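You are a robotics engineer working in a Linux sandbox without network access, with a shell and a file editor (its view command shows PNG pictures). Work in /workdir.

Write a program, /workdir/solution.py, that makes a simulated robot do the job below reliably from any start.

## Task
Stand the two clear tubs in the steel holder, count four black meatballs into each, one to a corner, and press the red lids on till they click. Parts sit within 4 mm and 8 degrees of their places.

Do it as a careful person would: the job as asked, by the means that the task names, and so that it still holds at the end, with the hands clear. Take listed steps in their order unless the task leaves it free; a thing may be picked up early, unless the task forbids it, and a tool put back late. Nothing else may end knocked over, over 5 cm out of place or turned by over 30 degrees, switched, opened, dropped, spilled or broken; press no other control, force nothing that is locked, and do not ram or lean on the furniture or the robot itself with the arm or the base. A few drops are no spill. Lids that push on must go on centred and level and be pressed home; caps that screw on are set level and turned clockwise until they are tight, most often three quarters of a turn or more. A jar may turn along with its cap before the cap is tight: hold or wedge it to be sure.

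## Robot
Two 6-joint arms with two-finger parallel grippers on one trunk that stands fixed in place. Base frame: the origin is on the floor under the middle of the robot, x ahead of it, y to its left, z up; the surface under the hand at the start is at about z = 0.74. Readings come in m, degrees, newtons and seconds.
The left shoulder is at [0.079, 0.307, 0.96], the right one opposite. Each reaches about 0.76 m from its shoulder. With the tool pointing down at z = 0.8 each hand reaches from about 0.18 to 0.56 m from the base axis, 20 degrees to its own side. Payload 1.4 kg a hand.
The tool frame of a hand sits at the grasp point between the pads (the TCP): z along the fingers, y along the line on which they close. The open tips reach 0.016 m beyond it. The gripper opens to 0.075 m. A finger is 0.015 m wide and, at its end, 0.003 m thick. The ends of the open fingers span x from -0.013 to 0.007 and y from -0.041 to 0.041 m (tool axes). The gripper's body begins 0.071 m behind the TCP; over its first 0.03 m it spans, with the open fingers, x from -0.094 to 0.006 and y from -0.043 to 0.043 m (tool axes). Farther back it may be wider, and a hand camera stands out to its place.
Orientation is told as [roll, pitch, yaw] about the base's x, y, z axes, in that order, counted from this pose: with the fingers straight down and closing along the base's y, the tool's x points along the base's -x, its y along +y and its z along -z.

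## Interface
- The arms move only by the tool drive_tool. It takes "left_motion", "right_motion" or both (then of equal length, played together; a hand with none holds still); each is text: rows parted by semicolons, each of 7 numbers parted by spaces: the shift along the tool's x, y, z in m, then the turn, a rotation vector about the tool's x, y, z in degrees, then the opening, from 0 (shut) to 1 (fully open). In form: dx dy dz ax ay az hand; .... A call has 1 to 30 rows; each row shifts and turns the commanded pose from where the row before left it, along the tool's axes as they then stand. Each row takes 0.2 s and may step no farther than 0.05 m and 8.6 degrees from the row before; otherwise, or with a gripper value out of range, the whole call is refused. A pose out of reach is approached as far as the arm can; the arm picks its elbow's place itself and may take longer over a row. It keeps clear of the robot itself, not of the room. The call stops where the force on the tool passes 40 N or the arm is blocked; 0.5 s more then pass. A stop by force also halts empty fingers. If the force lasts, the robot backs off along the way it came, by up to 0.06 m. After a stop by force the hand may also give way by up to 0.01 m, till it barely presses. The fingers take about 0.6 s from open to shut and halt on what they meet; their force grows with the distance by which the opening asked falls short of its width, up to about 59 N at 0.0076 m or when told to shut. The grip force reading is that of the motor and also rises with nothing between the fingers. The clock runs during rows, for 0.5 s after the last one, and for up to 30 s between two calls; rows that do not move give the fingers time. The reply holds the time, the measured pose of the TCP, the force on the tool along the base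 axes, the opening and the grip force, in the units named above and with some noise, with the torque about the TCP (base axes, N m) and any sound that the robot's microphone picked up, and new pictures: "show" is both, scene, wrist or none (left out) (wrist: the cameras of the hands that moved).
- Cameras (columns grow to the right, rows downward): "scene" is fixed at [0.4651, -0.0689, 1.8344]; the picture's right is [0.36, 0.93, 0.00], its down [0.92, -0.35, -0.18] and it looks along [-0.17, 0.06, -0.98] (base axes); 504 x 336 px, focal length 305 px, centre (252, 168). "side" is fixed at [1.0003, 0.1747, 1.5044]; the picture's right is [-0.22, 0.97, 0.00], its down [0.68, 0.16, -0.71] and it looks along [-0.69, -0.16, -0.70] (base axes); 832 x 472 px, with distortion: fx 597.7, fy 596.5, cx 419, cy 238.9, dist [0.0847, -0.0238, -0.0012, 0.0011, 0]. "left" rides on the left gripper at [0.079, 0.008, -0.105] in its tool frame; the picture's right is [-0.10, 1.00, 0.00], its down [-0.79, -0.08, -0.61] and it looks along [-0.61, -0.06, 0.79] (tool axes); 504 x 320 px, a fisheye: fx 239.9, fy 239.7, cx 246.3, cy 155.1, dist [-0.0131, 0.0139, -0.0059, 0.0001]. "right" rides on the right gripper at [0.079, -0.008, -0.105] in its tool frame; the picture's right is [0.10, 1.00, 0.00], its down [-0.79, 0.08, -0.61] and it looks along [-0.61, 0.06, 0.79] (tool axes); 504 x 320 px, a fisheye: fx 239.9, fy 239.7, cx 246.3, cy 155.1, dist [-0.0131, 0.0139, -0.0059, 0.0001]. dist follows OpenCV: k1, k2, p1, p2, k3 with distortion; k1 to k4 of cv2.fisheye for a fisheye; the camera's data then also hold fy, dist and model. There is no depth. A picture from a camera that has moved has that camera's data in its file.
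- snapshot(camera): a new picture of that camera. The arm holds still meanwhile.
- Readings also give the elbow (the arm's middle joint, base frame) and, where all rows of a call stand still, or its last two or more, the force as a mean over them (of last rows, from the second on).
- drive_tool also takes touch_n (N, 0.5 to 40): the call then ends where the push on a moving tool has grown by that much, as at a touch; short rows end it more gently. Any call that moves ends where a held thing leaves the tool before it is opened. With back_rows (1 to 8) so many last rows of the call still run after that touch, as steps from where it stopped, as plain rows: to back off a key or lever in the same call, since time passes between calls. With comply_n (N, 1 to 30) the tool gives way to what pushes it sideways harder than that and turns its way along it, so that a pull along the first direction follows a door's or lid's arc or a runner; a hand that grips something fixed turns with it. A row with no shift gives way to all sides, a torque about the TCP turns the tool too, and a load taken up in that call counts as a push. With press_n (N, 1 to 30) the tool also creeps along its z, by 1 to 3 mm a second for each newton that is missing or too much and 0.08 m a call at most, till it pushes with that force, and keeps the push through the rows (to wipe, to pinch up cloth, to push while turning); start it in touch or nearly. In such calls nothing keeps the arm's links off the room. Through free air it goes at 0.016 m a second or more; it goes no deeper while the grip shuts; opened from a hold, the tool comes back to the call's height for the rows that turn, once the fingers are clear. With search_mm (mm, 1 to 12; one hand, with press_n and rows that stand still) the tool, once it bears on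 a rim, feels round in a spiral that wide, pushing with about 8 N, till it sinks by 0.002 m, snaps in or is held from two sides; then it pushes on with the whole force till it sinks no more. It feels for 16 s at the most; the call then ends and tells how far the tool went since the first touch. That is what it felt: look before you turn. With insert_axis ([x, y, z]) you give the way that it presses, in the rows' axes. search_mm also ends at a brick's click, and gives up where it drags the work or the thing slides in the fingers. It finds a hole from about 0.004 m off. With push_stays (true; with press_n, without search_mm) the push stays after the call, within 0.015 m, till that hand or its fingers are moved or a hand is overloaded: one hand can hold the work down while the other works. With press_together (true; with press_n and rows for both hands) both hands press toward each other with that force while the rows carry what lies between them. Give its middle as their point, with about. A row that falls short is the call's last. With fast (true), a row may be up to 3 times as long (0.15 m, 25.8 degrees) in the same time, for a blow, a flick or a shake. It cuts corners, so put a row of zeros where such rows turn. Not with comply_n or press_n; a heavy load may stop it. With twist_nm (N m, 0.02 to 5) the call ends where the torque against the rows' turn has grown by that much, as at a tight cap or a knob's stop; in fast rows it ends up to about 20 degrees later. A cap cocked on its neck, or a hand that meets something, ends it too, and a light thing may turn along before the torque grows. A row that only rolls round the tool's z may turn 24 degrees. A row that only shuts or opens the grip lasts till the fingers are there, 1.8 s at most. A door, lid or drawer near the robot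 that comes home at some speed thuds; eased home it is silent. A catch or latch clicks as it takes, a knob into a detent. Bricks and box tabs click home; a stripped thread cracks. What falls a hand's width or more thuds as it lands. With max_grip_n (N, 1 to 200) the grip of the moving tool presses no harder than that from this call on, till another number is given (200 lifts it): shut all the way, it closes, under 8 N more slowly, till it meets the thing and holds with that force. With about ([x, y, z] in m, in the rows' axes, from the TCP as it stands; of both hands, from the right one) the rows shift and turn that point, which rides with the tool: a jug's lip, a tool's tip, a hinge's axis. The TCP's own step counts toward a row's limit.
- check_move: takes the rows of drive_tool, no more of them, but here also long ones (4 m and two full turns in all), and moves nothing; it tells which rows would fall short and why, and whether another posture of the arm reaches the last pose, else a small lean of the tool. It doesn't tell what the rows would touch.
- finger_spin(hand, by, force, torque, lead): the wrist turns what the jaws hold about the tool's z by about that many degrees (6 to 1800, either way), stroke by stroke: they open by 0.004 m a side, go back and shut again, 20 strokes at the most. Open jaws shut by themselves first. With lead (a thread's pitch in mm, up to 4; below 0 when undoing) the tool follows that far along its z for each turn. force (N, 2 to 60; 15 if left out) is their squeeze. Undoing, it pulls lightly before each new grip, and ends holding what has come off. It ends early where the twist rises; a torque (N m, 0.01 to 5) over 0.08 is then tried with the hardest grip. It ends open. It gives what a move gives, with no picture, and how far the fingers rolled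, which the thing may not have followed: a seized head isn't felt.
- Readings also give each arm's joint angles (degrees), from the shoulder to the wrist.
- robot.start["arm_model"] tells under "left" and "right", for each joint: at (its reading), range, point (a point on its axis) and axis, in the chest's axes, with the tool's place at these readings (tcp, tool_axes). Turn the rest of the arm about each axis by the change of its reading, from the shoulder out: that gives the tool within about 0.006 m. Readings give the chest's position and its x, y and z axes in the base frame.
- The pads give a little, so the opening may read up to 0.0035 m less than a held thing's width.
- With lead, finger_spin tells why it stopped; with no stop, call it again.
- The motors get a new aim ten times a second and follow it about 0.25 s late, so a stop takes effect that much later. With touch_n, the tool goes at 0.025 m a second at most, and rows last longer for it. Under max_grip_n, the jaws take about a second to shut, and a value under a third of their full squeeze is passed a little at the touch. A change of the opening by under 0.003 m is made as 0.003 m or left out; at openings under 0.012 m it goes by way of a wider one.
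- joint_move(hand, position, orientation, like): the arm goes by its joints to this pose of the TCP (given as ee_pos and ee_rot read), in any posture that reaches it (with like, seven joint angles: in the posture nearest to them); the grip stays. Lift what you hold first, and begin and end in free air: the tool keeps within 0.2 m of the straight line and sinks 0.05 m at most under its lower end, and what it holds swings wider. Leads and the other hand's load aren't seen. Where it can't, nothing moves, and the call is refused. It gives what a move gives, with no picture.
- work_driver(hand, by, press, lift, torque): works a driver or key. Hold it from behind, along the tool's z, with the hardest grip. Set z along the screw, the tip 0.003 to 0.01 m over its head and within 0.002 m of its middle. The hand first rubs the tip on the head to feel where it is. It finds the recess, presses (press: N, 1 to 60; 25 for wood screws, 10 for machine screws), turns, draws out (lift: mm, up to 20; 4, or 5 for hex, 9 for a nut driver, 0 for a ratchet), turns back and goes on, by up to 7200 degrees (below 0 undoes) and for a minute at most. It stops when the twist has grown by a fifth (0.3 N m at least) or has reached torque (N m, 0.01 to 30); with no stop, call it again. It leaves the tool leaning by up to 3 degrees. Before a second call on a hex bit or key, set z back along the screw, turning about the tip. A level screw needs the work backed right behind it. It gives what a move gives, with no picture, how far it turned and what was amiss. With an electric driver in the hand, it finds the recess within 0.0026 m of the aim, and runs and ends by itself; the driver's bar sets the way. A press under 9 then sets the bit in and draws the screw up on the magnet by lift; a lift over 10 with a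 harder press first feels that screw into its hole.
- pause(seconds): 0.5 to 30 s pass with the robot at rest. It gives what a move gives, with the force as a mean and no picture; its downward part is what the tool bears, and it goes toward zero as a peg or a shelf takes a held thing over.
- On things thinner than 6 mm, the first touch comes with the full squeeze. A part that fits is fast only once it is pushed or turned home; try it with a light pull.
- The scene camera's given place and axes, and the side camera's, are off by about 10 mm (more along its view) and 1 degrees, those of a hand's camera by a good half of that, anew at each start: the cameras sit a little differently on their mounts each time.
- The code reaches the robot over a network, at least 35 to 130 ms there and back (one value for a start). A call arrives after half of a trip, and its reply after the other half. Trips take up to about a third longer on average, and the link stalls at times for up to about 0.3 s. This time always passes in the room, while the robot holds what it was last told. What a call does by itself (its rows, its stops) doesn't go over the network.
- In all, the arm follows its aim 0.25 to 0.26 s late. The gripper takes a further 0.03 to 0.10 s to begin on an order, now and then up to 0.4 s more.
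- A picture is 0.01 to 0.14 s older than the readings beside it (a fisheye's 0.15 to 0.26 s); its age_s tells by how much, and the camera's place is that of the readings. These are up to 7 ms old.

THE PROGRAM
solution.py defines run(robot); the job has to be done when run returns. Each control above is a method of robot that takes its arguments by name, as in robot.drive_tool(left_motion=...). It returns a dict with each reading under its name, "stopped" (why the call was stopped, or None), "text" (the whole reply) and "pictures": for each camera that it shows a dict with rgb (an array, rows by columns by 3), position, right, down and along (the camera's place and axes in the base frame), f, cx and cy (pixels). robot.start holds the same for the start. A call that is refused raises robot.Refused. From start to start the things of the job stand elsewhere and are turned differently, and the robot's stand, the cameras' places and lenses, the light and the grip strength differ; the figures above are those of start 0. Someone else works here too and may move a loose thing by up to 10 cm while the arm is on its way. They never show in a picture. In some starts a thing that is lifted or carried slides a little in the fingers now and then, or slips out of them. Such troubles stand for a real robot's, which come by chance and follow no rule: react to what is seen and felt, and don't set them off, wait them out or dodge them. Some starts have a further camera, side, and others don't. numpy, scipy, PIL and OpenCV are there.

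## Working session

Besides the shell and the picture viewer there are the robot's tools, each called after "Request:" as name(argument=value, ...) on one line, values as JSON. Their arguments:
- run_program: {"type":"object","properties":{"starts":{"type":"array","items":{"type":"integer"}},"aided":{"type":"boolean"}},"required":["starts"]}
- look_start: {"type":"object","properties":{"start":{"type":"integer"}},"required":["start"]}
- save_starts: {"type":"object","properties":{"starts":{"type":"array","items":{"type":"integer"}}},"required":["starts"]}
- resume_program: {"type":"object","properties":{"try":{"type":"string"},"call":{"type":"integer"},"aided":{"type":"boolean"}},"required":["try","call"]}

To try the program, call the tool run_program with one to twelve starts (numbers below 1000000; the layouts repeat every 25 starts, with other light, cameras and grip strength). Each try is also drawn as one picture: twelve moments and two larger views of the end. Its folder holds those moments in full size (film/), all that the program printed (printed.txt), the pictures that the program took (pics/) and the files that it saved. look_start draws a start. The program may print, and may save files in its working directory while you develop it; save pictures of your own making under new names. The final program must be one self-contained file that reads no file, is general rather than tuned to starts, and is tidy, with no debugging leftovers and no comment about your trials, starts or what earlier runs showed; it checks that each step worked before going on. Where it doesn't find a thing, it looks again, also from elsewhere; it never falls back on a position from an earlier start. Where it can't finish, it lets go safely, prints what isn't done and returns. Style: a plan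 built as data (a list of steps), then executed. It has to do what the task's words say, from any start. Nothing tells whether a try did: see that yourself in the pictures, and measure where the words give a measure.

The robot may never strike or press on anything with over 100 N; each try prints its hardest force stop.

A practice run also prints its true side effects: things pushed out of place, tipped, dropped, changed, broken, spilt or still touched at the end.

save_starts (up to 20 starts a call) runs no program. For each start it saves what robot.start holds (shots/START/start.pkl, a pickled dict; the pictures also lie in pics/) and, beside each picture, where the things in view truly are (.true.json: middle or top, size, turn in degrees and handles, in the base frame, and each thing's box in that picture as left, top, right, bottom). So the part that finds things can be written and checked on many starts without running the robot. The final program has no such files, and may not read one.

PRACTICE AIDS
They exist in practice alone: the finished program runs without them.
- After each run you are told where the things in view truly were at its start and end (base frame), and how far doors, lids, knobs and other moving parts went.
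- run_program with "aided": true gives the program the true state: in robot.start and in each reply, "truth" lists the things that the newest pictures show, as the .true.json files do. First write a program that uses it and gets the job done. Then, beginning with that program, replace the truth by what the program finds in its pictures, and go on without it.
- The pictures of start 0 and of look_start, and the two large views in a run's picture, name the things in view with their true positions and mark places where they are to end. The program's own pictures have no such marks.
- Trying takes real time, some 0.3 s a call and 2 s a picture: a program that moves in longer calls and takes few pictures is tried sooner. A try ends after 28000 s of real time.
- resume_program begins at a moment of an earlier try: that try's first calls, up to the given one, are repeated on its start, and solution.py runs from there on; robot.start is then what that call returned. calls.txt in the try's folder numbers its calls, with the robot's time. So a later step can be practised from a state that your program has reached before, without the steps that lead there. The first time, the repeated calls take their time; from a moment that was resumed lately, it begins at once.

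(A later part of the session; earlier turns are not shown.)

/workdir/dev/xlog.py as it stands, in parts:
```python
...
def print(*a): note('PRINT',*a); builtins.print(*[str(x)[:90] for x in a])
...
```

Request:
run_program(starts=[5000,5002,5004,5006,5008,5010,5011,5013,5015,5017,5022,5023])

```text
start 5000: the program ran to its end; ended at 603 s after 222 calls; force stops 0; side effects: none; picture: runs/029_start5000/film.png
truly, at the start (base frame, m): portion tub middle [0.395, 0.074, 0.767], turned 52.0 degrees; boiled meatball middle [0.646, -0.038, 0.752], turned 147.0 degrees; boiled meatball middle [0.471, -0.305, 0.763], turned -178.0 degrees; boiled meatball middle [0.646, -0.226, 0.752], turned 27.0 degrees; boiled meatball middle [0.494, -0.205, 0.764], turned -42.0 degrees; portion tub middle [0.343, -0.032, 0.767], turned -135.0 degrees; boiled meatball middle [0.578, -0.142, 0.764], turned 3.0 degrees; boiled meatball middle [0.534, 0.025, 0.763], turned -45.0 degrees; boiled meatball middle [0.564, -0.204, 0.764], turned -167.0 degrees; boiled meatball middle [0.529, -0.237, 0.764], turned -33.0 degrees; tub lid middle [0.292, -0.139, 0.762], turned -135.0 degrees; tub lid middle [0.346, -0.232, 0.762], turned -113.0 degrees; grey work board middle [0.442, -0.117, 0.753], turned -135.0 degrees; tub holder middle [0.465, -0.083, 0.759], turned -135.0 degrees
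truly, at the end (base frame, m): portion tub middle [0.437, -0.122, 0.775], turned 45.0 degrees; boiled meatball middle [0.438, -0.146, 0.772], turned 151.0 degrees; boiled meatball middle [0.527, -0.054, 0.773], turned -89.0 degrees; boiled meatball middle [0.438, -0.097, 0.772], turned 45.0 degrees; boiled meatball middle [0.459, -0.122, 0.773], turned -30.0 degrees; portion tub middle [0.505, -0.054, 0.775], turned -135.0 degrees; boiled meatball middle [0.505, -0.078, 0.773], turned 4.0 degrees; boiled meatball middle [0.414, -0.122, 0.773], turned -62.0 degrees; boiled meatball middle [0.483, -0.055, 0.773], turned -153.0 degrees; boiled meatball middle [0.506, -0.034, 0.773], turned 13.0 degrees; tub lid middle [0.505, -0.054, 0.798], turned -135.0 degrees; tub lid middle [0.437, -0.122, 0.798], turned -135.0 degrees

start 5002: the program ran to its end; ended at 656 s after 249 calls; force stops 0; side effects: none; picture: runs/029_start5002/film.png
truly, at the start (base frame, m): portion tub middle [0.431, 0.109, 0.767], turned -141.0 degrees; boiled meatball middle [0.569, -0.066, 0.764], turned -20.0 degrees; boiled meatball middle [0.445, -0.264, 0.763], turned -174.0 degrees; boiled meatball middle [0.495, -0.134, 0.764], turned -97.0 degrees; boiled meatball middle [0.459, -0.17, 0.764], turned -42.0 degrees; portion tub middle [0.289, 0.033, 0.767], turned 158.0 degrees; boiled meatball middle [0.623, -0.095, 0.764], turned -103.0 degrees; boiled meatball middle [0.563, -0.131, 0.764], turned 78.0 degrees; boiled meatball middle [0.528, -0.168, 0.764], turned -167.0 degrees; boiled meatball middle [0.494, -0.201, 0.764], turned -33.0 degrees; tub lid middle [0.257, -0.104, 0.762], turned -135.0 degrees; tub lid middle [0.349, -0.196, 0.762],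 turned -135.0 degrees; grey work board middle [0.407, -0.081, 0.753], turned -135.0 degrees; tub holder middle [0.429, -0.047, 0.759], turned -135.0 degrees; red t-shirt middle [0.632, 0.148, 0.784], its own corners (two of the hem, then the upper outer ends) [[0.572, 0.076, 0.743], [0.626, 0.169, 0.742], [0.667, 0.0, 0.752], [0.541, 0.141, 0.741]], the middle of its top edge [0.733, 0.203, 0.745], 12% lying open
truly, at the end (base frame, m): portion tub middle [0.402, -0.087, 0.775], turned -135.0 degrees; boiled meatball middle [0.402, -0.066, 0.773], turned -4.0 degrees; boiled meatball middle [0.469, -0.042, 0.773], turned -146.0 degrees; boiled meatball middle [0.445, -0.02, 0.773], turned -78.0 degrees; boiled meatball middle [0.378, -0.089, 0.773], turned -30.0 degrees; portion tub middle [0.47, -0.019, 0.775], turned 45.0 degrees; boiled meatball middle [0.402, -0.109, 0.773], turned -70.0 degrees; boiled meatball middle [0.425, -0.085, 0.773], turned 82.0 degrees; boiled meatball middle [0.495, -0.02, 0.773], turned -129.0 degrees; boiled meatball middle [0.469, 0.001, 0.773], turned -1.0 degrees; tub lid middle [0.402, -0.087, 0.798], turned -135.0 degrees; tub lid middle [0.47, -0.019, 0.798], turned -135.0 degrees
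stand tub 1 in the holder: the fingers do not get down round the tub
see that 2 balls sit in the corners of tub 2: a ball lies off its place
see that 2 balls sit in the corners of tub 2: a ball lies off its place

start 5004: the program ran to its end; ended at 633 s after 237 calls; force stops 0; side effects: none; picture: runs/029_start5004/film.png
truly, at the start (base frame, m): portion tub middle [0.39, 0.074, 0.767], turned -40.0 degrees; boiled meatball middle [0.64, -0.214, 0.753], turned 113.0 degrees; boiled meatball middle [0.399, -0.358, 0.763], turned -130.0 degrees; boiled meatball middle [0.588, -0.154, 0.764], turned 27.0 degrees; boiled meatball middle [0.459, -0.24, 0.764], turned -42.0 degrees; portion tub middle [0.305, -0.05, 0.767], turned -76.0 degrees; boiled meatball middle [0.413, 0.0, 0.763], turned -79.0 degrees; boiled meatball middle [0.45, -0.309, 0.763], turned -8.0 degrees; boiled meatball middle [0.542, -0.025, 0.753], turned -34.0 degrees; boiled meatball middle [0.493, -0.272, 0.764], turned -33.0 degrees; tub lid middle [0.257, -0.175, 0.762], turned -135.0 degrees; tub lid middle [0.333, -0.282, 0.762], turned 172.0 degrees; grey work board middle [0.407, -0.152, 0.753], turned -135.0 degrees; tub holder middle [0.429, -0.118, 0.759], turned -135.0 degrees; red t-shirt middle [0.632, 0.077, 0.784], its own corners (two of the hem, then the upper outer ends) [[0.572, 0.005, 0.743], [0.626, 0.098, 0.742], [0.667, -0.071, 0.752], [0.541, 0.071, 0.741]], the middle of its top edge [0.733, 0.133, 0.745], 12% lying open
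truly, at the end (base frame, m): portion tub middle [0.47, -0.09, 0.775], turned -45.0 degrees; boiled meatball middle [0.405, -0.182, 0.772], turned 84.0 degrees; boiled meatball middle [0.493, -0.091, 0.773], turned -131.0 degrees; boiled meatball middle [0.427, -0.159, 0.773], turned 55.0 degrees; boiled meatball middle [0.471, -0.112, 0.773], turned -29.0 degrees; portion tub middle [0.402, -0.158, 0.775], turned -135.0 degrees; boiled meatball middle [0.447, -0.09, 0.773], turned -94.0 degrees; boiled meatball middle [0.381, -0.16, 0.773], turned 23.0 degrees; boiled meatball middle [0.404, -0.134, 0.773], turned -36.0 degrees; boiled meatball middle [0.469, -0.067, 0.773], turned -22.0 degrees; tub lid middle [0.47, -0.09, 0.798], turned -135.0 degrees; tub lid middle [0.402, -0.158, 0.798], turned -135.0 degrees
put ball 3 into tub 2: the ball is not where it was seen

start 5006: the program ran to its end; ended at 584 s after 216 calls; force stops 0; side effects: none; picture: runs/029_start5006/film.png
truly, at the start (base frame, m): portion tub middle [0.35, 0.046, 0.767], turned -135.0 degrees; boiled meatball middle [0.456, 0.057, 0.753], turned -30.0 degrees; boiled meatball middle [0.357, 0.126, 0.763], turned 47.0 degrees; boiled meatball middle [0.389, -0.305, 0.763], turned -145.0 degrees; boiled meatball middle [0.424, -0.205, 0.764], turned -42.0 degrees; portion tub middle [0.272, -0.032, 0.767], turned -135.0 degrees; boiled meatball middle [0.513, -0.026, 0.763], turned -45.0 degrees; boiled meatball middle [0.508, -0.119, 0.764], turned -13.0 degrees; boiled meatball middle [0.485, -0.168, 0.764], turned 158.0 degrees; boiled meatball middle [0.458, -0.237, 0.764], turned -33.0 degrees; tub lid middle [0.221, -0.139, 0.762], turned -135.0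 degrees; tub lid middle [0.271, -0.233, 0.762], turned 11.0 degrees; tub holder middle [0.394, -0.083, 0.759], turned -135.0 degrees; grey work board middle [0.371, -0.117, 0.753], turned -135.0 degrees; red t-shirt middle [0.597, 0.112, 0.784], its own corners (two of the hem, then the upper outer ends) [[0.536, 0.04, 0.743], [0.591, 0.133, 0.742], [0.631, -0.036, 0.752], [0.506, 0.106, 0.741]], the middle of its top edge [0.698, 0.168, 0.745], 12% lying open
truly, at the end (base frame, m): portion tub middle [0.434, -0.055, 0.775], turned -135.0 degrees; boiled meatball middle [0.364, -0.145, 0.773], turned -36.0 degrees; boiled meatball middle [0.434, -0.077, 0.773], turned 33.0 degrees; boiled meatball middle [0.39, -0.122, 0.773], turned -120.0 degrees; boiled meatball middle [0.344, -0.121, 0.773], turned -27.0 degrees; portion tub middle [0.367, -0.123, 0.775], turned -135.0 degrees; boiled meatball middle [0.367, -0.1, 0.773], turned -43.0 degrees; boiled meatball middle [0.411, -0.056, 0.773], turned 0.0 degrees; boiled meatball middle [0.456, -0.055, 0.773], turned 172.0 degrees; boiled meatball middle [0.435, -0.033, 0.773], turned -7.0 degrees; tub lid middle [0.434, -0.055, 0.798], turned -135.0 degrees; tub lid middle [0.367, -0.123, 0.798], turned 45.0 degrees; grey work board middle [0.371, -0.117, 0.753], turned -135.0 degrees
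stand tub 1 in the holder: the tub caught on the holder

start 5008: the program ran to its end; ended at 717 s after 267 calls; force stops 0; side effects: none; picture: runs/029_start5008/film.png
truly, at the start (base frame, m): portion tub middle [0.421, 0.033, 0.767], turned 56.0 degrees; boiled meatball middle [0.64, -0.014, 0.751], turned 44.0 degrees; boiled meatball middle [0.602, -0.174, 0.764], turned 6.0 degrees; boiled meatball middle [0.465, -0.03, 0.763], turned 97.0 degrees; boiled meatball middle [0.496, -0.327, 0.763], turned -9.0 degrees; portion tub middle [0.35, -0.056, 0.767], turned 2.0 degrees; boiled meatball middle [0.67, -0.165, 0.764], turned 158.0 degrees; boiled meatball middle [0.611, -0.243, 0.764], turned -75.0 degrees; boiled meatball middle [0.426, -0.225, 0.763], turned 47.0 degrees; boiled meatball middle [0.564, -0.272, 0.764], turned -33.0 degrees; tub lid middle [0.327, -0.175, 0.762], turned -135.0 degrees; tub lid middle [0.379, -0.277, 0.762], turned -132.0 degrees; grey work board middle [0.477, -0.152, 0.753], turned -135.0 degrees; tub holder middle [0.5, -0.118, 0.759], turned -135.0 degrees
truly, at the end (base frame, m): portion tub middle [0.54, -0.089, 0.775], turned 45.0 degrees; boiled meatball middle [0.473, -0.181, 0.772], turned 33.0 degrees; boiled meatball middle [0.497, -0.158, 0.773], turned 35.0 degrees; boiled meatball middle [0.517, -0.088, 0.773], turned 100.0 degrees; boiled meatball middle [0.541, -0.067, 0.773], turned 155.0 degrees; portion tub middle [0.473, -0.158, 0.775], turned -45.0 degrees; boiled meatball middle [0.475, -0.133, 0.773], turned 160.0 degrees; boiled meatball middle [0.45, -0.157, 0.773], turned -62.0 degrees; boiled meatball middle [0.539, -0.111, 0.773], turned 50.0 degrees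; boiled meatball middle [0.562, -0.09, 0.773], turned 14.0 degrees; tub lid middle [0.473, -0.158, 0.798], turned -135.0 degrees; tub lid middle [0.54, -0.089, 0.798], turned -45.0 degrees

start 5010: the program ran to its end; ended at 849 s after 292 calls; force stops 0; side effects: none; picture: runs/029_start5010/film.png
truly, at the start (base frame, m): portion tub middle [0.475, 0.017, 0.767], turned 150.0 degrees; boiled meatball middle [0.373, 0.04, 0.753], turned -71.0 degrees; boiled meatball middle [0.602, -0.174, 0.764], turned 6.0 degrees; boiled meatball middle [0.631, -0.068, 0.763], turned -39.0 degrees; boiled meatball middle [0.53, -0.24, 0.764], turned -42.0 degrees; portion tub middle [0.344, -0.044, 0.767], turned 157.0 degrees; boiled meatball middle [0.703, -0.225, 0.753], turned -65.0 degrees; boiled meatball middle [0.674, -0.166, 0.764], turned -158.0 degrees; boiled meatball middle [0.578, -0.269, 0.764], turned 19.0 degrees; boiled meatball middle [0.53, -0.339, 0.763], turned 50.0 degrees; tub lid middle [0.327, -0.175, 0.762], turned -135.0 degrees; tub lid middle [0.411, -0.297, 0.762], turned -1.0 degrees; grey work board middle [0.477, -0.152, 0.753], turned -135.0 degrees; tub holder middle [0.5, -0.118, 0.759], turned -135.0 degrees
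truly, at the end (base frame, m): portion tub middle [0.54, -0.089, 0.775], turned 135.0 degrees; boiled meatball middle [0.517, -0.089, 0.773], turned -117.0 degrees; boiled meatball middle [0.563, -0.09, 0.773], turned 19.0 degrees; boiled meatball middle [0.474, -0.135, 0.773], turned -79.0 degrees; boiled meatball middle [0.496, -0.156, 0.773], turned -36.0 degrees; portion tub middle [0.473, -0.158, 0.775], turned 135.0 degrees; boiled meatball middle [0.474, -0.18, 0.771], turned -53.0 degrees; boiled meatball middle [0.451, -0.157, 0.773], turned -158.0 degrees; boiled meatball middle [0.539, -0.068, 0.773], turned 79.0 degrees; boiled meatball middle [0.54, -0.113, 0.773], turned 51.0 degrees; tub lid middle [0.473, -0.158, 0.798], turned -135.0 degrees; tub lid middle [0.54, -0.089, 0.798], turned 45.0 degrees

start 5011: the program ran to its end; ended at 1715 s after 486 calls; force stops 0; side effects: none; picture: runs/029_start5011/film.png
truly, at the start (base frame, m): portion tub middle [0.456, 0.152, 0.767], turned -135.0 degrees; boiled meatball middle [0.582, -0.053, 0.764], turned 78.0 degrees; boiled meatball middle [0.506, 0.233, 0.753], turned -88.0 degrees; boiled meatball middle [0.561, -0.148, 0.764], turned -140.0 degrees; boiled meatball middle [0.398, 0.043, 0.763], turned -27.0 degrees; portion tub middle [0.354, 0.102, 0.767], turned -119.0 degrees; boiled meatball middle [0.728, -0.099, 0.751], turned -20.0 degrees; boiled meatball middle [0.499, -0.221, 0.763], turned 141.0 degrees; boiled meatball middle [0.751, -0.025, 0.753], turned 34.0 degrees; boiled meatball middle [0.468, -0.174, 0.763], turned -111.0 degrees; tub lid middle [0.327, -0.033, 0.762], turned -135.0 degrees; tub lid middle [0.419, -0.125, 0.762], turned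 -135.0 degrees; tub holder middle [0.5, 0.023, 0.759], turned -135.0 degrees; grey work board middle [0.477, -0.011, 0.753], turned -135.0 degrees; red t-shirt middle [0.703, 0.219, 0.784], its own corners (two of the hem, then the upper outer ends) [[0.642, 0.146, 0.743], [0.697, 0.239, 0.742], [0.737, 0.07, 0.752], [0.612, 0.212, 0.741]], the middle of its top edge [0.804, 0.274, 0.745], 12% lying open
truly, at the end (base frame, m): portion tub middle [0.541, 0.051, 0.775], turned -135.0 degrees; boiled meatball middle [0.494, -0.017, 0.773], turned 76.0 degrees; boiled meatball middle [0.564, 0.051, 0.773], turned -36.0 degrees; boiled meatball middle [0.451, -0.015, 0.772], turned -136.0 degrees; boiled meatball middle [0.516, 0.05, 0.773], turned -9.0 degrees; portion tub middle [0.473, -0.016, 0.775], turned -135.0 degrees; boiled meatball middle [0.473, 0.005, 0.773], turned 15.0 degrees; boiled meatball middle [0.541, 0.029, 0.773], turned -94.0 degrees; boiled meatball middle [0.473, -0.038, 0.772], turned -41.0 degrees; boiled meatball middle [0.54, 0.074, 0.773], turned -88.0 degrees; tub lid middle [0.541, 0.051, 0.798], turned -135.0 degrees; tub lid middle [0.473, -0.016, 0.798], turned -135.0 degrees
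see that 2 balls sit in the corners of tub 1: a ball lies off its place
see that 4 balls sit in the corners of tub 1: a ball lies off its place

start 5013: the program ran to its end; ended at 1408 s after 515 calls; force stops 0; side effects: none; picture: runs/029_start5013/film.png
truly, at the start (base frame, m): portion tub middle [0.491, 0.117, 0.767], turned -135.0 degrees; boiled meatball middle [0.662, -0.119, 0.764], turned -7.0 degrees; boiled meatball middle [0.595, 0.108, 0.763], turned -16.0 degrees; boiled meatball middle [0.484, -0.142, 0.763], turned -46.0 degrees; boiled meatball middle [0.645, 0.109, 0.753], turned -144.0 degrees; portion tub middle [0.427, 0.032, 0.767], turned 32.0 degrees; boiled meatball middle [0.431, -0.104, 0.763], turned -129.0 degrees; boiled meatball middle [0.605, -0.073, 0.764], turned 124.0 degrees; boiled meatball middle [0.574, -0.139, 0.764], turned 1.0 degrees; boiled meatball middle [0.575, 0.172, 0.752], turned 96.0 degrees; tub lid middle [0.363, -0.069, 0.762], turned -135.0 degrees; tub lid middle [0.521, -0.221, 0.762], turned 1.0 degrees; tub holder middle [0.535, -0.012, 0.759], turned -135.0 degrees; grey work board middle [0.513, -0.046, 0.753], turned -135.0 degrees
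truly, at the end (base frame, m): portion tub middle [0.507, -0.05, 0.775], turned -135.0 degrees; boiled meatball middle [0.507, -0.029, 0.773], turned 59.0 degrees; boiled meatball middle [0.53, -0.05, 0.773], turned -69.0 degrees; boiled meatball middle [0.572, 0.041, 0.773], turned -79.0 degrees; boiled meatball middle [0.483, -0.05, 0.773], turned 173.0 degrees; portion tub middle [0.575, 0.018, 0.775], turned 45.0 degrees; boiled meatball middle [0.553, 0.018, 0.773], turned 149.0 degrees; boiled meatball middle [0.506, -0.072, 0.773], turned 150.0 degrees; boiled meatball middle [0.598, 0.017, 0.773], turned -36.0 degrees; boiled meatball middle [0.575, -0.007, 0.772], turned 21.0 degrees; tub lid middle [0.507, -0.05, 0.798], turned -136.0 degrees; tub lid middle [0.575, 0.018, 0.798], turned 45.0 degrees
stand tub 1 in the holder: the tub caught on the holder
stand tub 1 in the holder: the tub caught on the holder
see that 4 balls sit in the corners of tub 1: a ball lies off its place
see that 4 balls sit in the corners of tub 1: a ball lies off its place
see that 2 balls sit in the corners of tub 2: a ball lies off its place
see that 2 balls sit in the corners of tub 2: a ball lies off its place
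see that 2 balls sit in the corners of tub 2: a ball lies off its place
put ball 4 into tub 2: the right hand does not get to its place
put ball 4 into tub 2: the right hand does not get to its place

start 5015: the program ran to its end; ended at 924 s after 302 calls; force stops 0; side effects: none; picture: runs/029_start5015/film.png
truly, at the start (base frame, m): portion tub middle [0.411, 0.141, 0.767], turned -100.0 degrees; boiled meatball middle [0.562, -0.058, 0.764], turned 67.0 degrees; boiled meatball middle [0.663, -0.116, 0.753], turned 84.0 degrees; boiled meatball middle [0.53, -0.099, 0.764], turned -97.0 degrees; boiled meatball middle [0.494, -0.134, 0.764], turned -42.0 degrees; portion tub middle [0.303, 0.042, 0.767], turned 50.0 degrees; boiled meatball middle [0.569, 0.057, 0.763], turned 46.0 degrees; boiled meatball middle [0.375, 0.018, 0.763], turned -163.0 degrees; boiled meatball middle [0.715, -0.055, 0.753], turned 53.0 degrees; boiled meatball middle [0.449, -0.256, 0.763], turned 171.0 degrees; tub lid middle [0.292, -0.069, 0.762], turned -135.0 degrees; tub lid middle [0.384, -0.161, 0.762], turned -135.0 degrees; grey work board middle [0.442, -0.046, 0.753], turned -135.0 degrees; tub holder middle [0.465, -0.012, 0.759], turned -135.0 degrees
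truly, at the end (base frame, m): portion tub middle [0.505, 0.016, 0.775], turned -135.0 degrees; boiled meatball middle [0.459, -0.052, 0.773], turned 68.0 degrees; boiled meatball middle [0.44, -0.031, 0.773], turned 78.0 degrees; boiled meatball middle [0.483, 0.016, 0.773], turned -82.0 degrees; boiled meatball middle [0.504, -0.008, 0.773], turned -32.0 degrees; portion tub middle [0.438, -0.052, 0.775], turned 45.0 degrees; boiled meatball middle [0.416, -0.054, 0.773], turned 29.0 degrees; boiled meatball middle [0.528, 0.017, 0.773], turned -130.0 degrees; boiled meatball middle [0.438, -0.074, 0.773], turned -71.0 degrees; boiled meatball middle [0.504, 0.041, 0.773], turned -102.0 degrees; tub lid middle [0.438, -0.052, 0.798], turned -135.0 degrees; tub lid middle [0.505, 0.016, 0.798], turned -135.0 degrees
put ball 3 into tub 2: the right hand does not get to its place

start 5017: the program ran to its end; ended at 719 s after 264 calls; force stops 0; side effects: none; picture: runs/029_start5017/film.png
truly, at the start (base frame, m): portion tub middle [0.424, 0.139, 0.767], turned -155.0 degrees; boiled meatball middle [0.455, -0.163, 0.764], turned -59.0 degrees; boiled meatball middle [0.558, 0.004, 0.763], turned -116.0 degrees; boiled meatball middle [0.495, -0.134, 0.764], turned -96.0 degrees; boiled meatball middle [0.323, 0.127, 0.753], turned -104.0 degrees; portion tub middle [0.308, 0.004, 0.767], turned -135.0 degrees; boiled meatball middle [0.657, -0.159, 0.751], turned 2.0 degrees; boiled meatball middle [0.579, -0.055, 0.764], turned 83.0 degrees; boiled meatball middle [0.426, -0.236, 0.763], turned -19.0 degrees; boiled meatball middle [0.494, -0.201, 0.764], turned -33.0 degrees; tub lid middle [0.273, -0.143, 0.762], turned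 130.0 degrees; tub lid middle [0.349, -0.196, 0.762], turned -135.0 degrees; grey work board middle [0.407, -0.081, 0.753], turned -135.0 degrees; tub holder middle [0.429, -0.047, 0.759], turned -135.0 degrees; red t-shirt middle [0.632, 0.148, 0.784], its own corners (two of the hem, then the upper outer ends) [[0.572, 0.076, 0.743], [0.626, 0.169, 0.742], [0.667, 0.0, 0.752], [0.541, 0.141, 0.741]], the middle of its top edge [0.733, 0.203, 0.745], 12% lying open
truly, at the end (base frame, m): portion tub middle [0.402, -0.087, 0.775], turned -135.0 degrees; boiled meatball middle [0.425, -0.087, 0.773], turned -60.0 degrees; boiled meatball middle [0.402, -0.111, 0.773], turned -135.0 degrees; boiled meatball middle [0.447, -0.018, 0.773], turned -80.0 degrees; boiled meatball middle [0.47, -0.042, 0.773], turned -132.0 degrees; portion tub middle [0.469, -0.019, 0.775], turned -135.0 degrees; boiled meatball middle [0.404, -0.065, 0.772], turned 8.0 degrees; boiled meatball middle [0.381, -0.088, 0.773], turned 97.0 degrees; boiled meatball middle [0.491, -0.02, 0.773], turned 71.0 degrees; boiled meatball middle [0.468, 0.003, 0.773], turned 12.0 degrees; tub lid middle [0.469, -0.019, 0.798], turned 135.0 degrees; tub lid middle [0.402, -0.087, 0.798], turned -135.0 degrees
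see that 4 balls sit in the corners of tub 2: a ball lies off its place

start 5022: the program ran to its end; ended at 685 s after 262 calls; force stops 0; side effects: none; picture: runs/029_start5022/film.png
truly, at the start (base frame, m): portion tub middle [0.421, 0.046, 0.767], turned -135.0 degrees; boiled meatball middle [0.585, 0.035, 0.753], turned -46.0 degrees; boiled meatball middle [0.567, -0.138, 0.764], turned 6.0 degrees; boiled meatball middle [0.53, -0.17, 0.764], turned -97.0 degrees; boiled meatball middle [0.467, -0.286, 0.763], turned -83.0 degrees; portion tub middle [0.343, -0.032, 0.767], turned -135.0 degrees; boiled meatball middle [0.634, -0.129, 0.764], turned 158.0 degrees; boiled meatball middle [0.598, -0.166, 0.764], turned 78.0 degrees; boiled meatball middle [0.564, -0.204, 0.764], turned -167.0 degrees; boiled meatball middle [0.529, -0.237, 0.764], turned -33.0 degrees; tub lid middle [0.301, -0.164, 0.762], turned -44.0 degrees; tub lid middle [0.406, -0.245, 0.762], turned -44.0 degrees; grey work board middle [0.442, -0.117, 0.753], turned -135.0 degrees; tub holder middle [0.465, -0.083, 0.759], turned -135.0 degrees
truly, at the end (base frame, m): portion tub middle [0.437, -0.122, 0.775], turned -135.0 degrees; boiled meatball middle [0.438, -0.144, 0.773], turned -62.0 degrees; boiled meatball middle [0.46, -0.124, 0.773], turned 5.0 degrees; boiled meatball middle [0.479, -0.054, 0.773], turned -76.0 degrees; boiled meatball middle [0.503, -0.076, 0.773], turned -67.0 degrees; portion tub middle [0.504, -0.053, 0.775], turned -45.0 degrees; boiled meatball middle [0.438, -0.099, 0.773], turned 170.0 degrees; boiled meatball middle [0.415, -0.122, 0.773], turned 92.0 degrees; boiled meatball middle [0.526, -0.055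, 0.773], turned -28.0 degrees; boiled meatball middle [0.504, -0.03, 0.773], turned 149.0 degrees; tub lid middle [0.437, -0.122, 0.798], turned -45.0 degrees; tub lid middle [0.504, -0.053, 0.798], turned -45.0 degrees
see that 2 balls sit in the corners of tub 1: a ball lies off its place

start 5023: the program ran to its end; ended at 1478 s after 413 calls; force stops 0; side effects: none; picture: runs/029_start5023/film.png
truly, at the start (base frame, m): portion tub middle [0.431, 0.04, 0.767], turned -62.0 degrees; boiled meatball middle [0.717, -0.084, 0.751], turned -123.0 degrees; boiled meatball middle [0.563, -0.184, 0.764], turned -141.0 degrees; boiled meatball middle [0.565, -0.297, 0.764], turned -77.0 degrees; boiled meatball middle [0.53, -0.24, 0.764], turned -42.0 degrees; portion tub middle [0.354, -0.067, 0.767], turned 31.0 degrees; boiled meatball middle [0.509, -0.354, 0.763], turned -75.0 degrees; boiled meatball middle [0.633, -0.177, 0.764], turned 41.0 degrees; boiled meatball middle [0.719, -0.207, 0.753], turned 117.0 degrees; boiled meatball middle [0.478, -0.314, 0.763], turned 64.0 degrees; tub lid middle [0.327, -0.175, 0.762], turned -135.0 degrees; tub lid middle [0.406, -0.256, 0.762], turned -111.0 degrees; grey work board middle [0.477, -0.152, 0.753], turned -135.0 degrees; tub holder middle [0.5, -0.118, 0.759], turned -135.0 degrees
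truly, at the end (base frame, m): portion tub middle [0.473, -0.158, 0.775], turned -45.0 degrees; boiled meatball middle [0.474, -0.18, 0.771], turned 138.0 degrees; boiled meatball middle [0.495, -0.156, 0.773], turned -141.0 degrees; boiled meatball middle [0.45, -0.158, 0.773], turned 83.0 degrees; boiled meatball middle [0.539, -0.068, 0.773], turned 46.0 degrees; portion tub middle [0.54, -0.089, 0.775], turned 45.0 degrees; boiled meatball middle [0.516, -0.089, 0.773], turned -59.0 degrees; boiled meatball middle [0.54, -0.113, 0.773], turned 53.0 degrees; boiled meatball middle [0.474, -0.136, 0.773], turned -160.0 degrees; boiled meatball middle [0.562, -0.089, 0.773], turned 92.0 degrees; tub lid middle [0.473, -0.158, 0.798], turned -134.0 degrees; tub lid middle [0.54, -0.089, 0.798], turned -46.0 degrees
```

```bash
cd /workdir; ls runs/029_start5000 runs/029_start5000/film; cat dev/ends.py; cat > dev/check.py <<'E'
import sys,numpy as np
# per start: tubs; balls; lids (x y z [yaw]) in mm, from the true end places
def check(name,holder,tubs,balls,lids):
    h=np.array(holder,float); ax=np.array([[-1,-1],[1,-1]])/2**.5
    seats=[h+np.array([sx*48,8.5])@ax for sx in(-1,1)]
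    out=[];ok=True
    for t in np.array(tubs,float):
        s=min(seats,key=lambda s:np.linalg.norm(s-t[:2])); cells=t[:2]+22.63*np.array([[1,0],[-1,0],[0,1],[0,-1]])
        d=np.linalg.norm(cells[:,None]-np.array(balls,float)[None,:,:2],axis=2); l=min(np.array(lids,float),key=lambda l:np.linalg.norm(l[:2]-t[:2]))
        dy=(l[3]-t[3]+45)%90-45; ty=(t[3]+135+45)%90-45
        ok&=np.linalg.norm(s-t[:2])<4 and d.min(1).max()<4 and np.linalg.norm(l[:2]-t[:2])<2 and l[2]==798 and t[2]==775 and abs(dy)<8 and abs(ty)<8
        out.append('tub %.1f balls %s lid %.1f'%(np.linalg.norm(s-t[:2]),d.min(1).round(1),np.linalg.norm(l[:2]-t[:2])))
    print(name,'OK' if ok else 'FAIL',*out,sep=' | ')
E
cat > /tmp/c1.py <<'E'
import sys; sys.path.insert(0,'/workdir/dev')
from check import check
check(5000,(465,-83),[(437,-122,775,45),(505,-54,775,-135)],[(438,-146),(527,-54),(438,-97),(459,-122),(505,-78),(414,-122),(483,-55),(506,-34)],[(505,-54,798,-135),(437,-122,798,-135)])
check(5002,(429,-47),[(402,-87,775,-135),(470,-19,775,45)],[(402,-66),(469,-42),(445,-20),(378,-89),(402,-109),(425,-85),(495,-20),(469,1)],[(402,-87,798,-135),(470,-19,798,-135)])
check(5004,(429,-118),[(470,-90,775,-45),(402,-158,775,-135)],[(405,-182),(493,-91),(427,-159),(471,-112),(447,-90),(381,-160),(404,-134),(469,-67)],[(470,-90,798,-135),(402,-158,798,-135)])
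check(5006,(394,-83),[(434,-55,775,-135),(367,-123,775,-135)],[(364,-145),(434,-77),(390,-122),(344,-121),(367,-100),(411,-56),(456,-55),(435,-33)],[(434,-55,798,-135),(367,-123,798,45)])
check(5008,(500,-118),[(540,-89,775,45),(473,-158,775,-45)],[(473,-181),(497,-158),(517,-88),(541,-67),(475,-133),(450,-157),(539,-111),(562,-90)],[(473,-158,798,-135),(540,-89,798,-45)])
check(5010,(500,-118),[(540,-89,775,135),(473,-158,775,135)],[(517,-89),(563,-90),(474,-135),(496,-156),(474,-180),(451,-157),(539,-68),(540,-113)],[(473,-158,798,-135),(540,-89,798,45)])
check(5011,(500,23),[(541,51,775,-135),(473,-16,775,-135)],[(494,-17),(564,51),(451,-15),(516,50),(473,5),(541,29),(473,-38),(540,74)],[(541,51,798,-135),(473,-16,798,-135)])
check(5013,(535,-12),[(507,-50,775,-135),(575,18,775,45)],[(507,-29),(530,-50),(572,41),(483,-50),(553,18),(506,-72),(598,17),(575,-7)],[(507,-50,798,-136),(575,18,798,45)])
check(5015,(465,-12),[(505,16,775,-135),(438,-52,775,45)],[(459,-52),(440,-31),(483,16),(504,-8),(416,-54),(528,17),(438,-74),(504,41)],[(438,-52,798,-135),(505,16,798,-135)])
check(5017,(429,-47),[(402,-87,775,-135),(469,-19,775,-135)],[(425,-87),(402,-111),(447,-18),(470,-42),(404,-65),(381,-88),(491,-20),(468,3)],[(469,-19,798,135),(402,-87,798,-135)])
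check(5022,(465,-83),[(437,-122,775,-135),(504,-53,775,-45)],[(438,-144),(460,-124),(479,-54),(503,-76),(438,-99),(415,-122),(526,-55),(504,-30)],[(437,-122,798,-45),(504,-53,798,-45)])
check(5023,(500,-118),[(473,-158,775,-45),(540,-89,775,45)],[(474,-180),(495,-156),(450,-158),(539,-68),(516,-89),(540,-113),(474,-136),(562,-89)],[(473,-158,798,-134),(540,-89,798,-46)])
E
python /tmp/c1.py
```

```text
runs/029_start5000:
calls.txt
film
film.png
pics
printed.txt
solution.py

runs/029_start5000/film:
00_0s.png
01_12s.png
02_53s.png
03_86s.png
04_114s.png
05_149s.png
06_191s.png
07_240s.png
08_308s.png
09_406s.png
10_505s.png
11_603s.png
import pickle,glob,sys,numpy as np
allo=[]
for d in sorted(glob.glob('runs/0*/log.pkl')):
    n=int(d.split('/')[1][:3])
    if n<int(sys.argv[1]): continue
    try: LOG,LOOKS=pickle.load(open(d,'rb'))
    except Exception as e: print(d,e); continue
    T=[r['truth'] for _,_,r in LOG if r.get('truth')]
    if not T: continue
    out=[]
    best={}
    for t in T[::-1]:
        tubs=[x for x in t if 'portion' in x['name'] and abs(x['centre'][2]-.775)<.002]
        balls=[x for x in t if 'ball' in x['name']]
        for tb in tubs:
            key=tuple(np.round(np.array(tb['centre'][:2])/.03)) 
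            key=int(tb['centre'][0]>np.mean([x['centre'][0] for x in tubs])) if len(tubs)==2 else None
            if key is None or key in best: continue
            b=[np.array(x['centre'])-tb['centre'] for x in balls if np.linalg.norm(np.array(x['centre'][:2])-tb['centre'][:2])<.04 and x['centre'][2]<.78]
            if len(b)==4:
                y=np.radians(tb['yaw']); R=np.array([[np.cos(y),np.sin(y)],[-np.sin(y),np.cos(y)]])
                o=[np.abs(R@x[:2])*1e3-16 for x in b]; best[key]=o
        if len(best)==2: break
    o=np.array(sum(best.values(),[]))
    if len(o):
        allo+=list(o); print(d.split('/')[1],' '.join('%s%.1f'%('+' if x.sum()>0 else '-',np.linalg.norm(x)) for x in o))
allo=np.array(allo); n=np.linalg.norm(allo,axis=1); print(len(n),np.percentile(n,[50,80,90,95,99,100]).round(1), 'mean',allo.mean(0).round(2))
print('max axis',np.sort(allo.max(1))[-15:].round(1))
print([x for x in T[-1] if 'ball' in x['name']][:3]); print([x for x in T[-1] if 'portion' in x['name']][:1])
5000 | OK | tub 1.0 balls [0.6 0.4 2.6 1.7] lid 0.0 | tub 1.1 balls [0.6 1.2 2.8 1.4] lid 0.0
5002 | OK | tub 0.9 balls [2.  2.4 1.6 0.6] lid 0.0 | tub 1.1 balls [2.6 2.6 2.8 1.1] lid 0.0
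5004 | OK | tub 1.1 balls [1.1 0.4 1.1 1.2] lid 0.0 | tub 0.9 balls [2.6 2.6 2.4 3.3] lid 0.0
5006 | OK | tub 0.1 balls [0.6 1.1 1.2 0.6] lid 0.0 | tub 0.9 balls [1.1 2.  0.4 3.1] lid 0.0
5008 | OK | tub 1.1 balls [1.2 1.1 1.2 1.2] lid 0.0 | tub 0.9 balls [1.4 1.1 3.1 0.4] lid 0.0
5010 | OK | tub 1.1 balls [1.1 0.4 1.9 1.4] lid 0.0 | tub 0.9 balls [2.  1.2 1.1 1.2] lid 0.0
5011 | OK | tub 1.1 balls [0.4 2.6 1.1 0.6] lid 0.0 | tub 1.3 balls [1.9 1.2 1.6 0.6] lid 0.0
5013 | OK | tub 2.0 balls [0.4 1.4 1.6 1.2] lid 0.0 | tub 2.1 balls [1.1 0.6 3.  2.4] lid 0.0
5015 | OK | tub 0.1 balls [1.1 0.6 2.6 1.7] lid 0.0 | tub 0.9 balls [1.6 2.1 2.6 0.6] lid 0.0
5017 | OK | tub 0.9 balls [0.4 1.9 2.1 1.4] lid 0.0 | tub 0.1 balls [1.2 1.2 1.2 1.1] lid 0.0
5022 | OK | tub 1.0 balls [2.  0.6 1.1 1.2] lid 0.0 | tub 2.3 balls [2.1 2.6 0.4 1.1] lid 0.0
5023 | OK | tub 0.9 balls [2.1 0.4 1.2 1.2] lid 0.0 | tub 1.1 balls [0.6 1.4 1.9 1.4] lid 0.0
```

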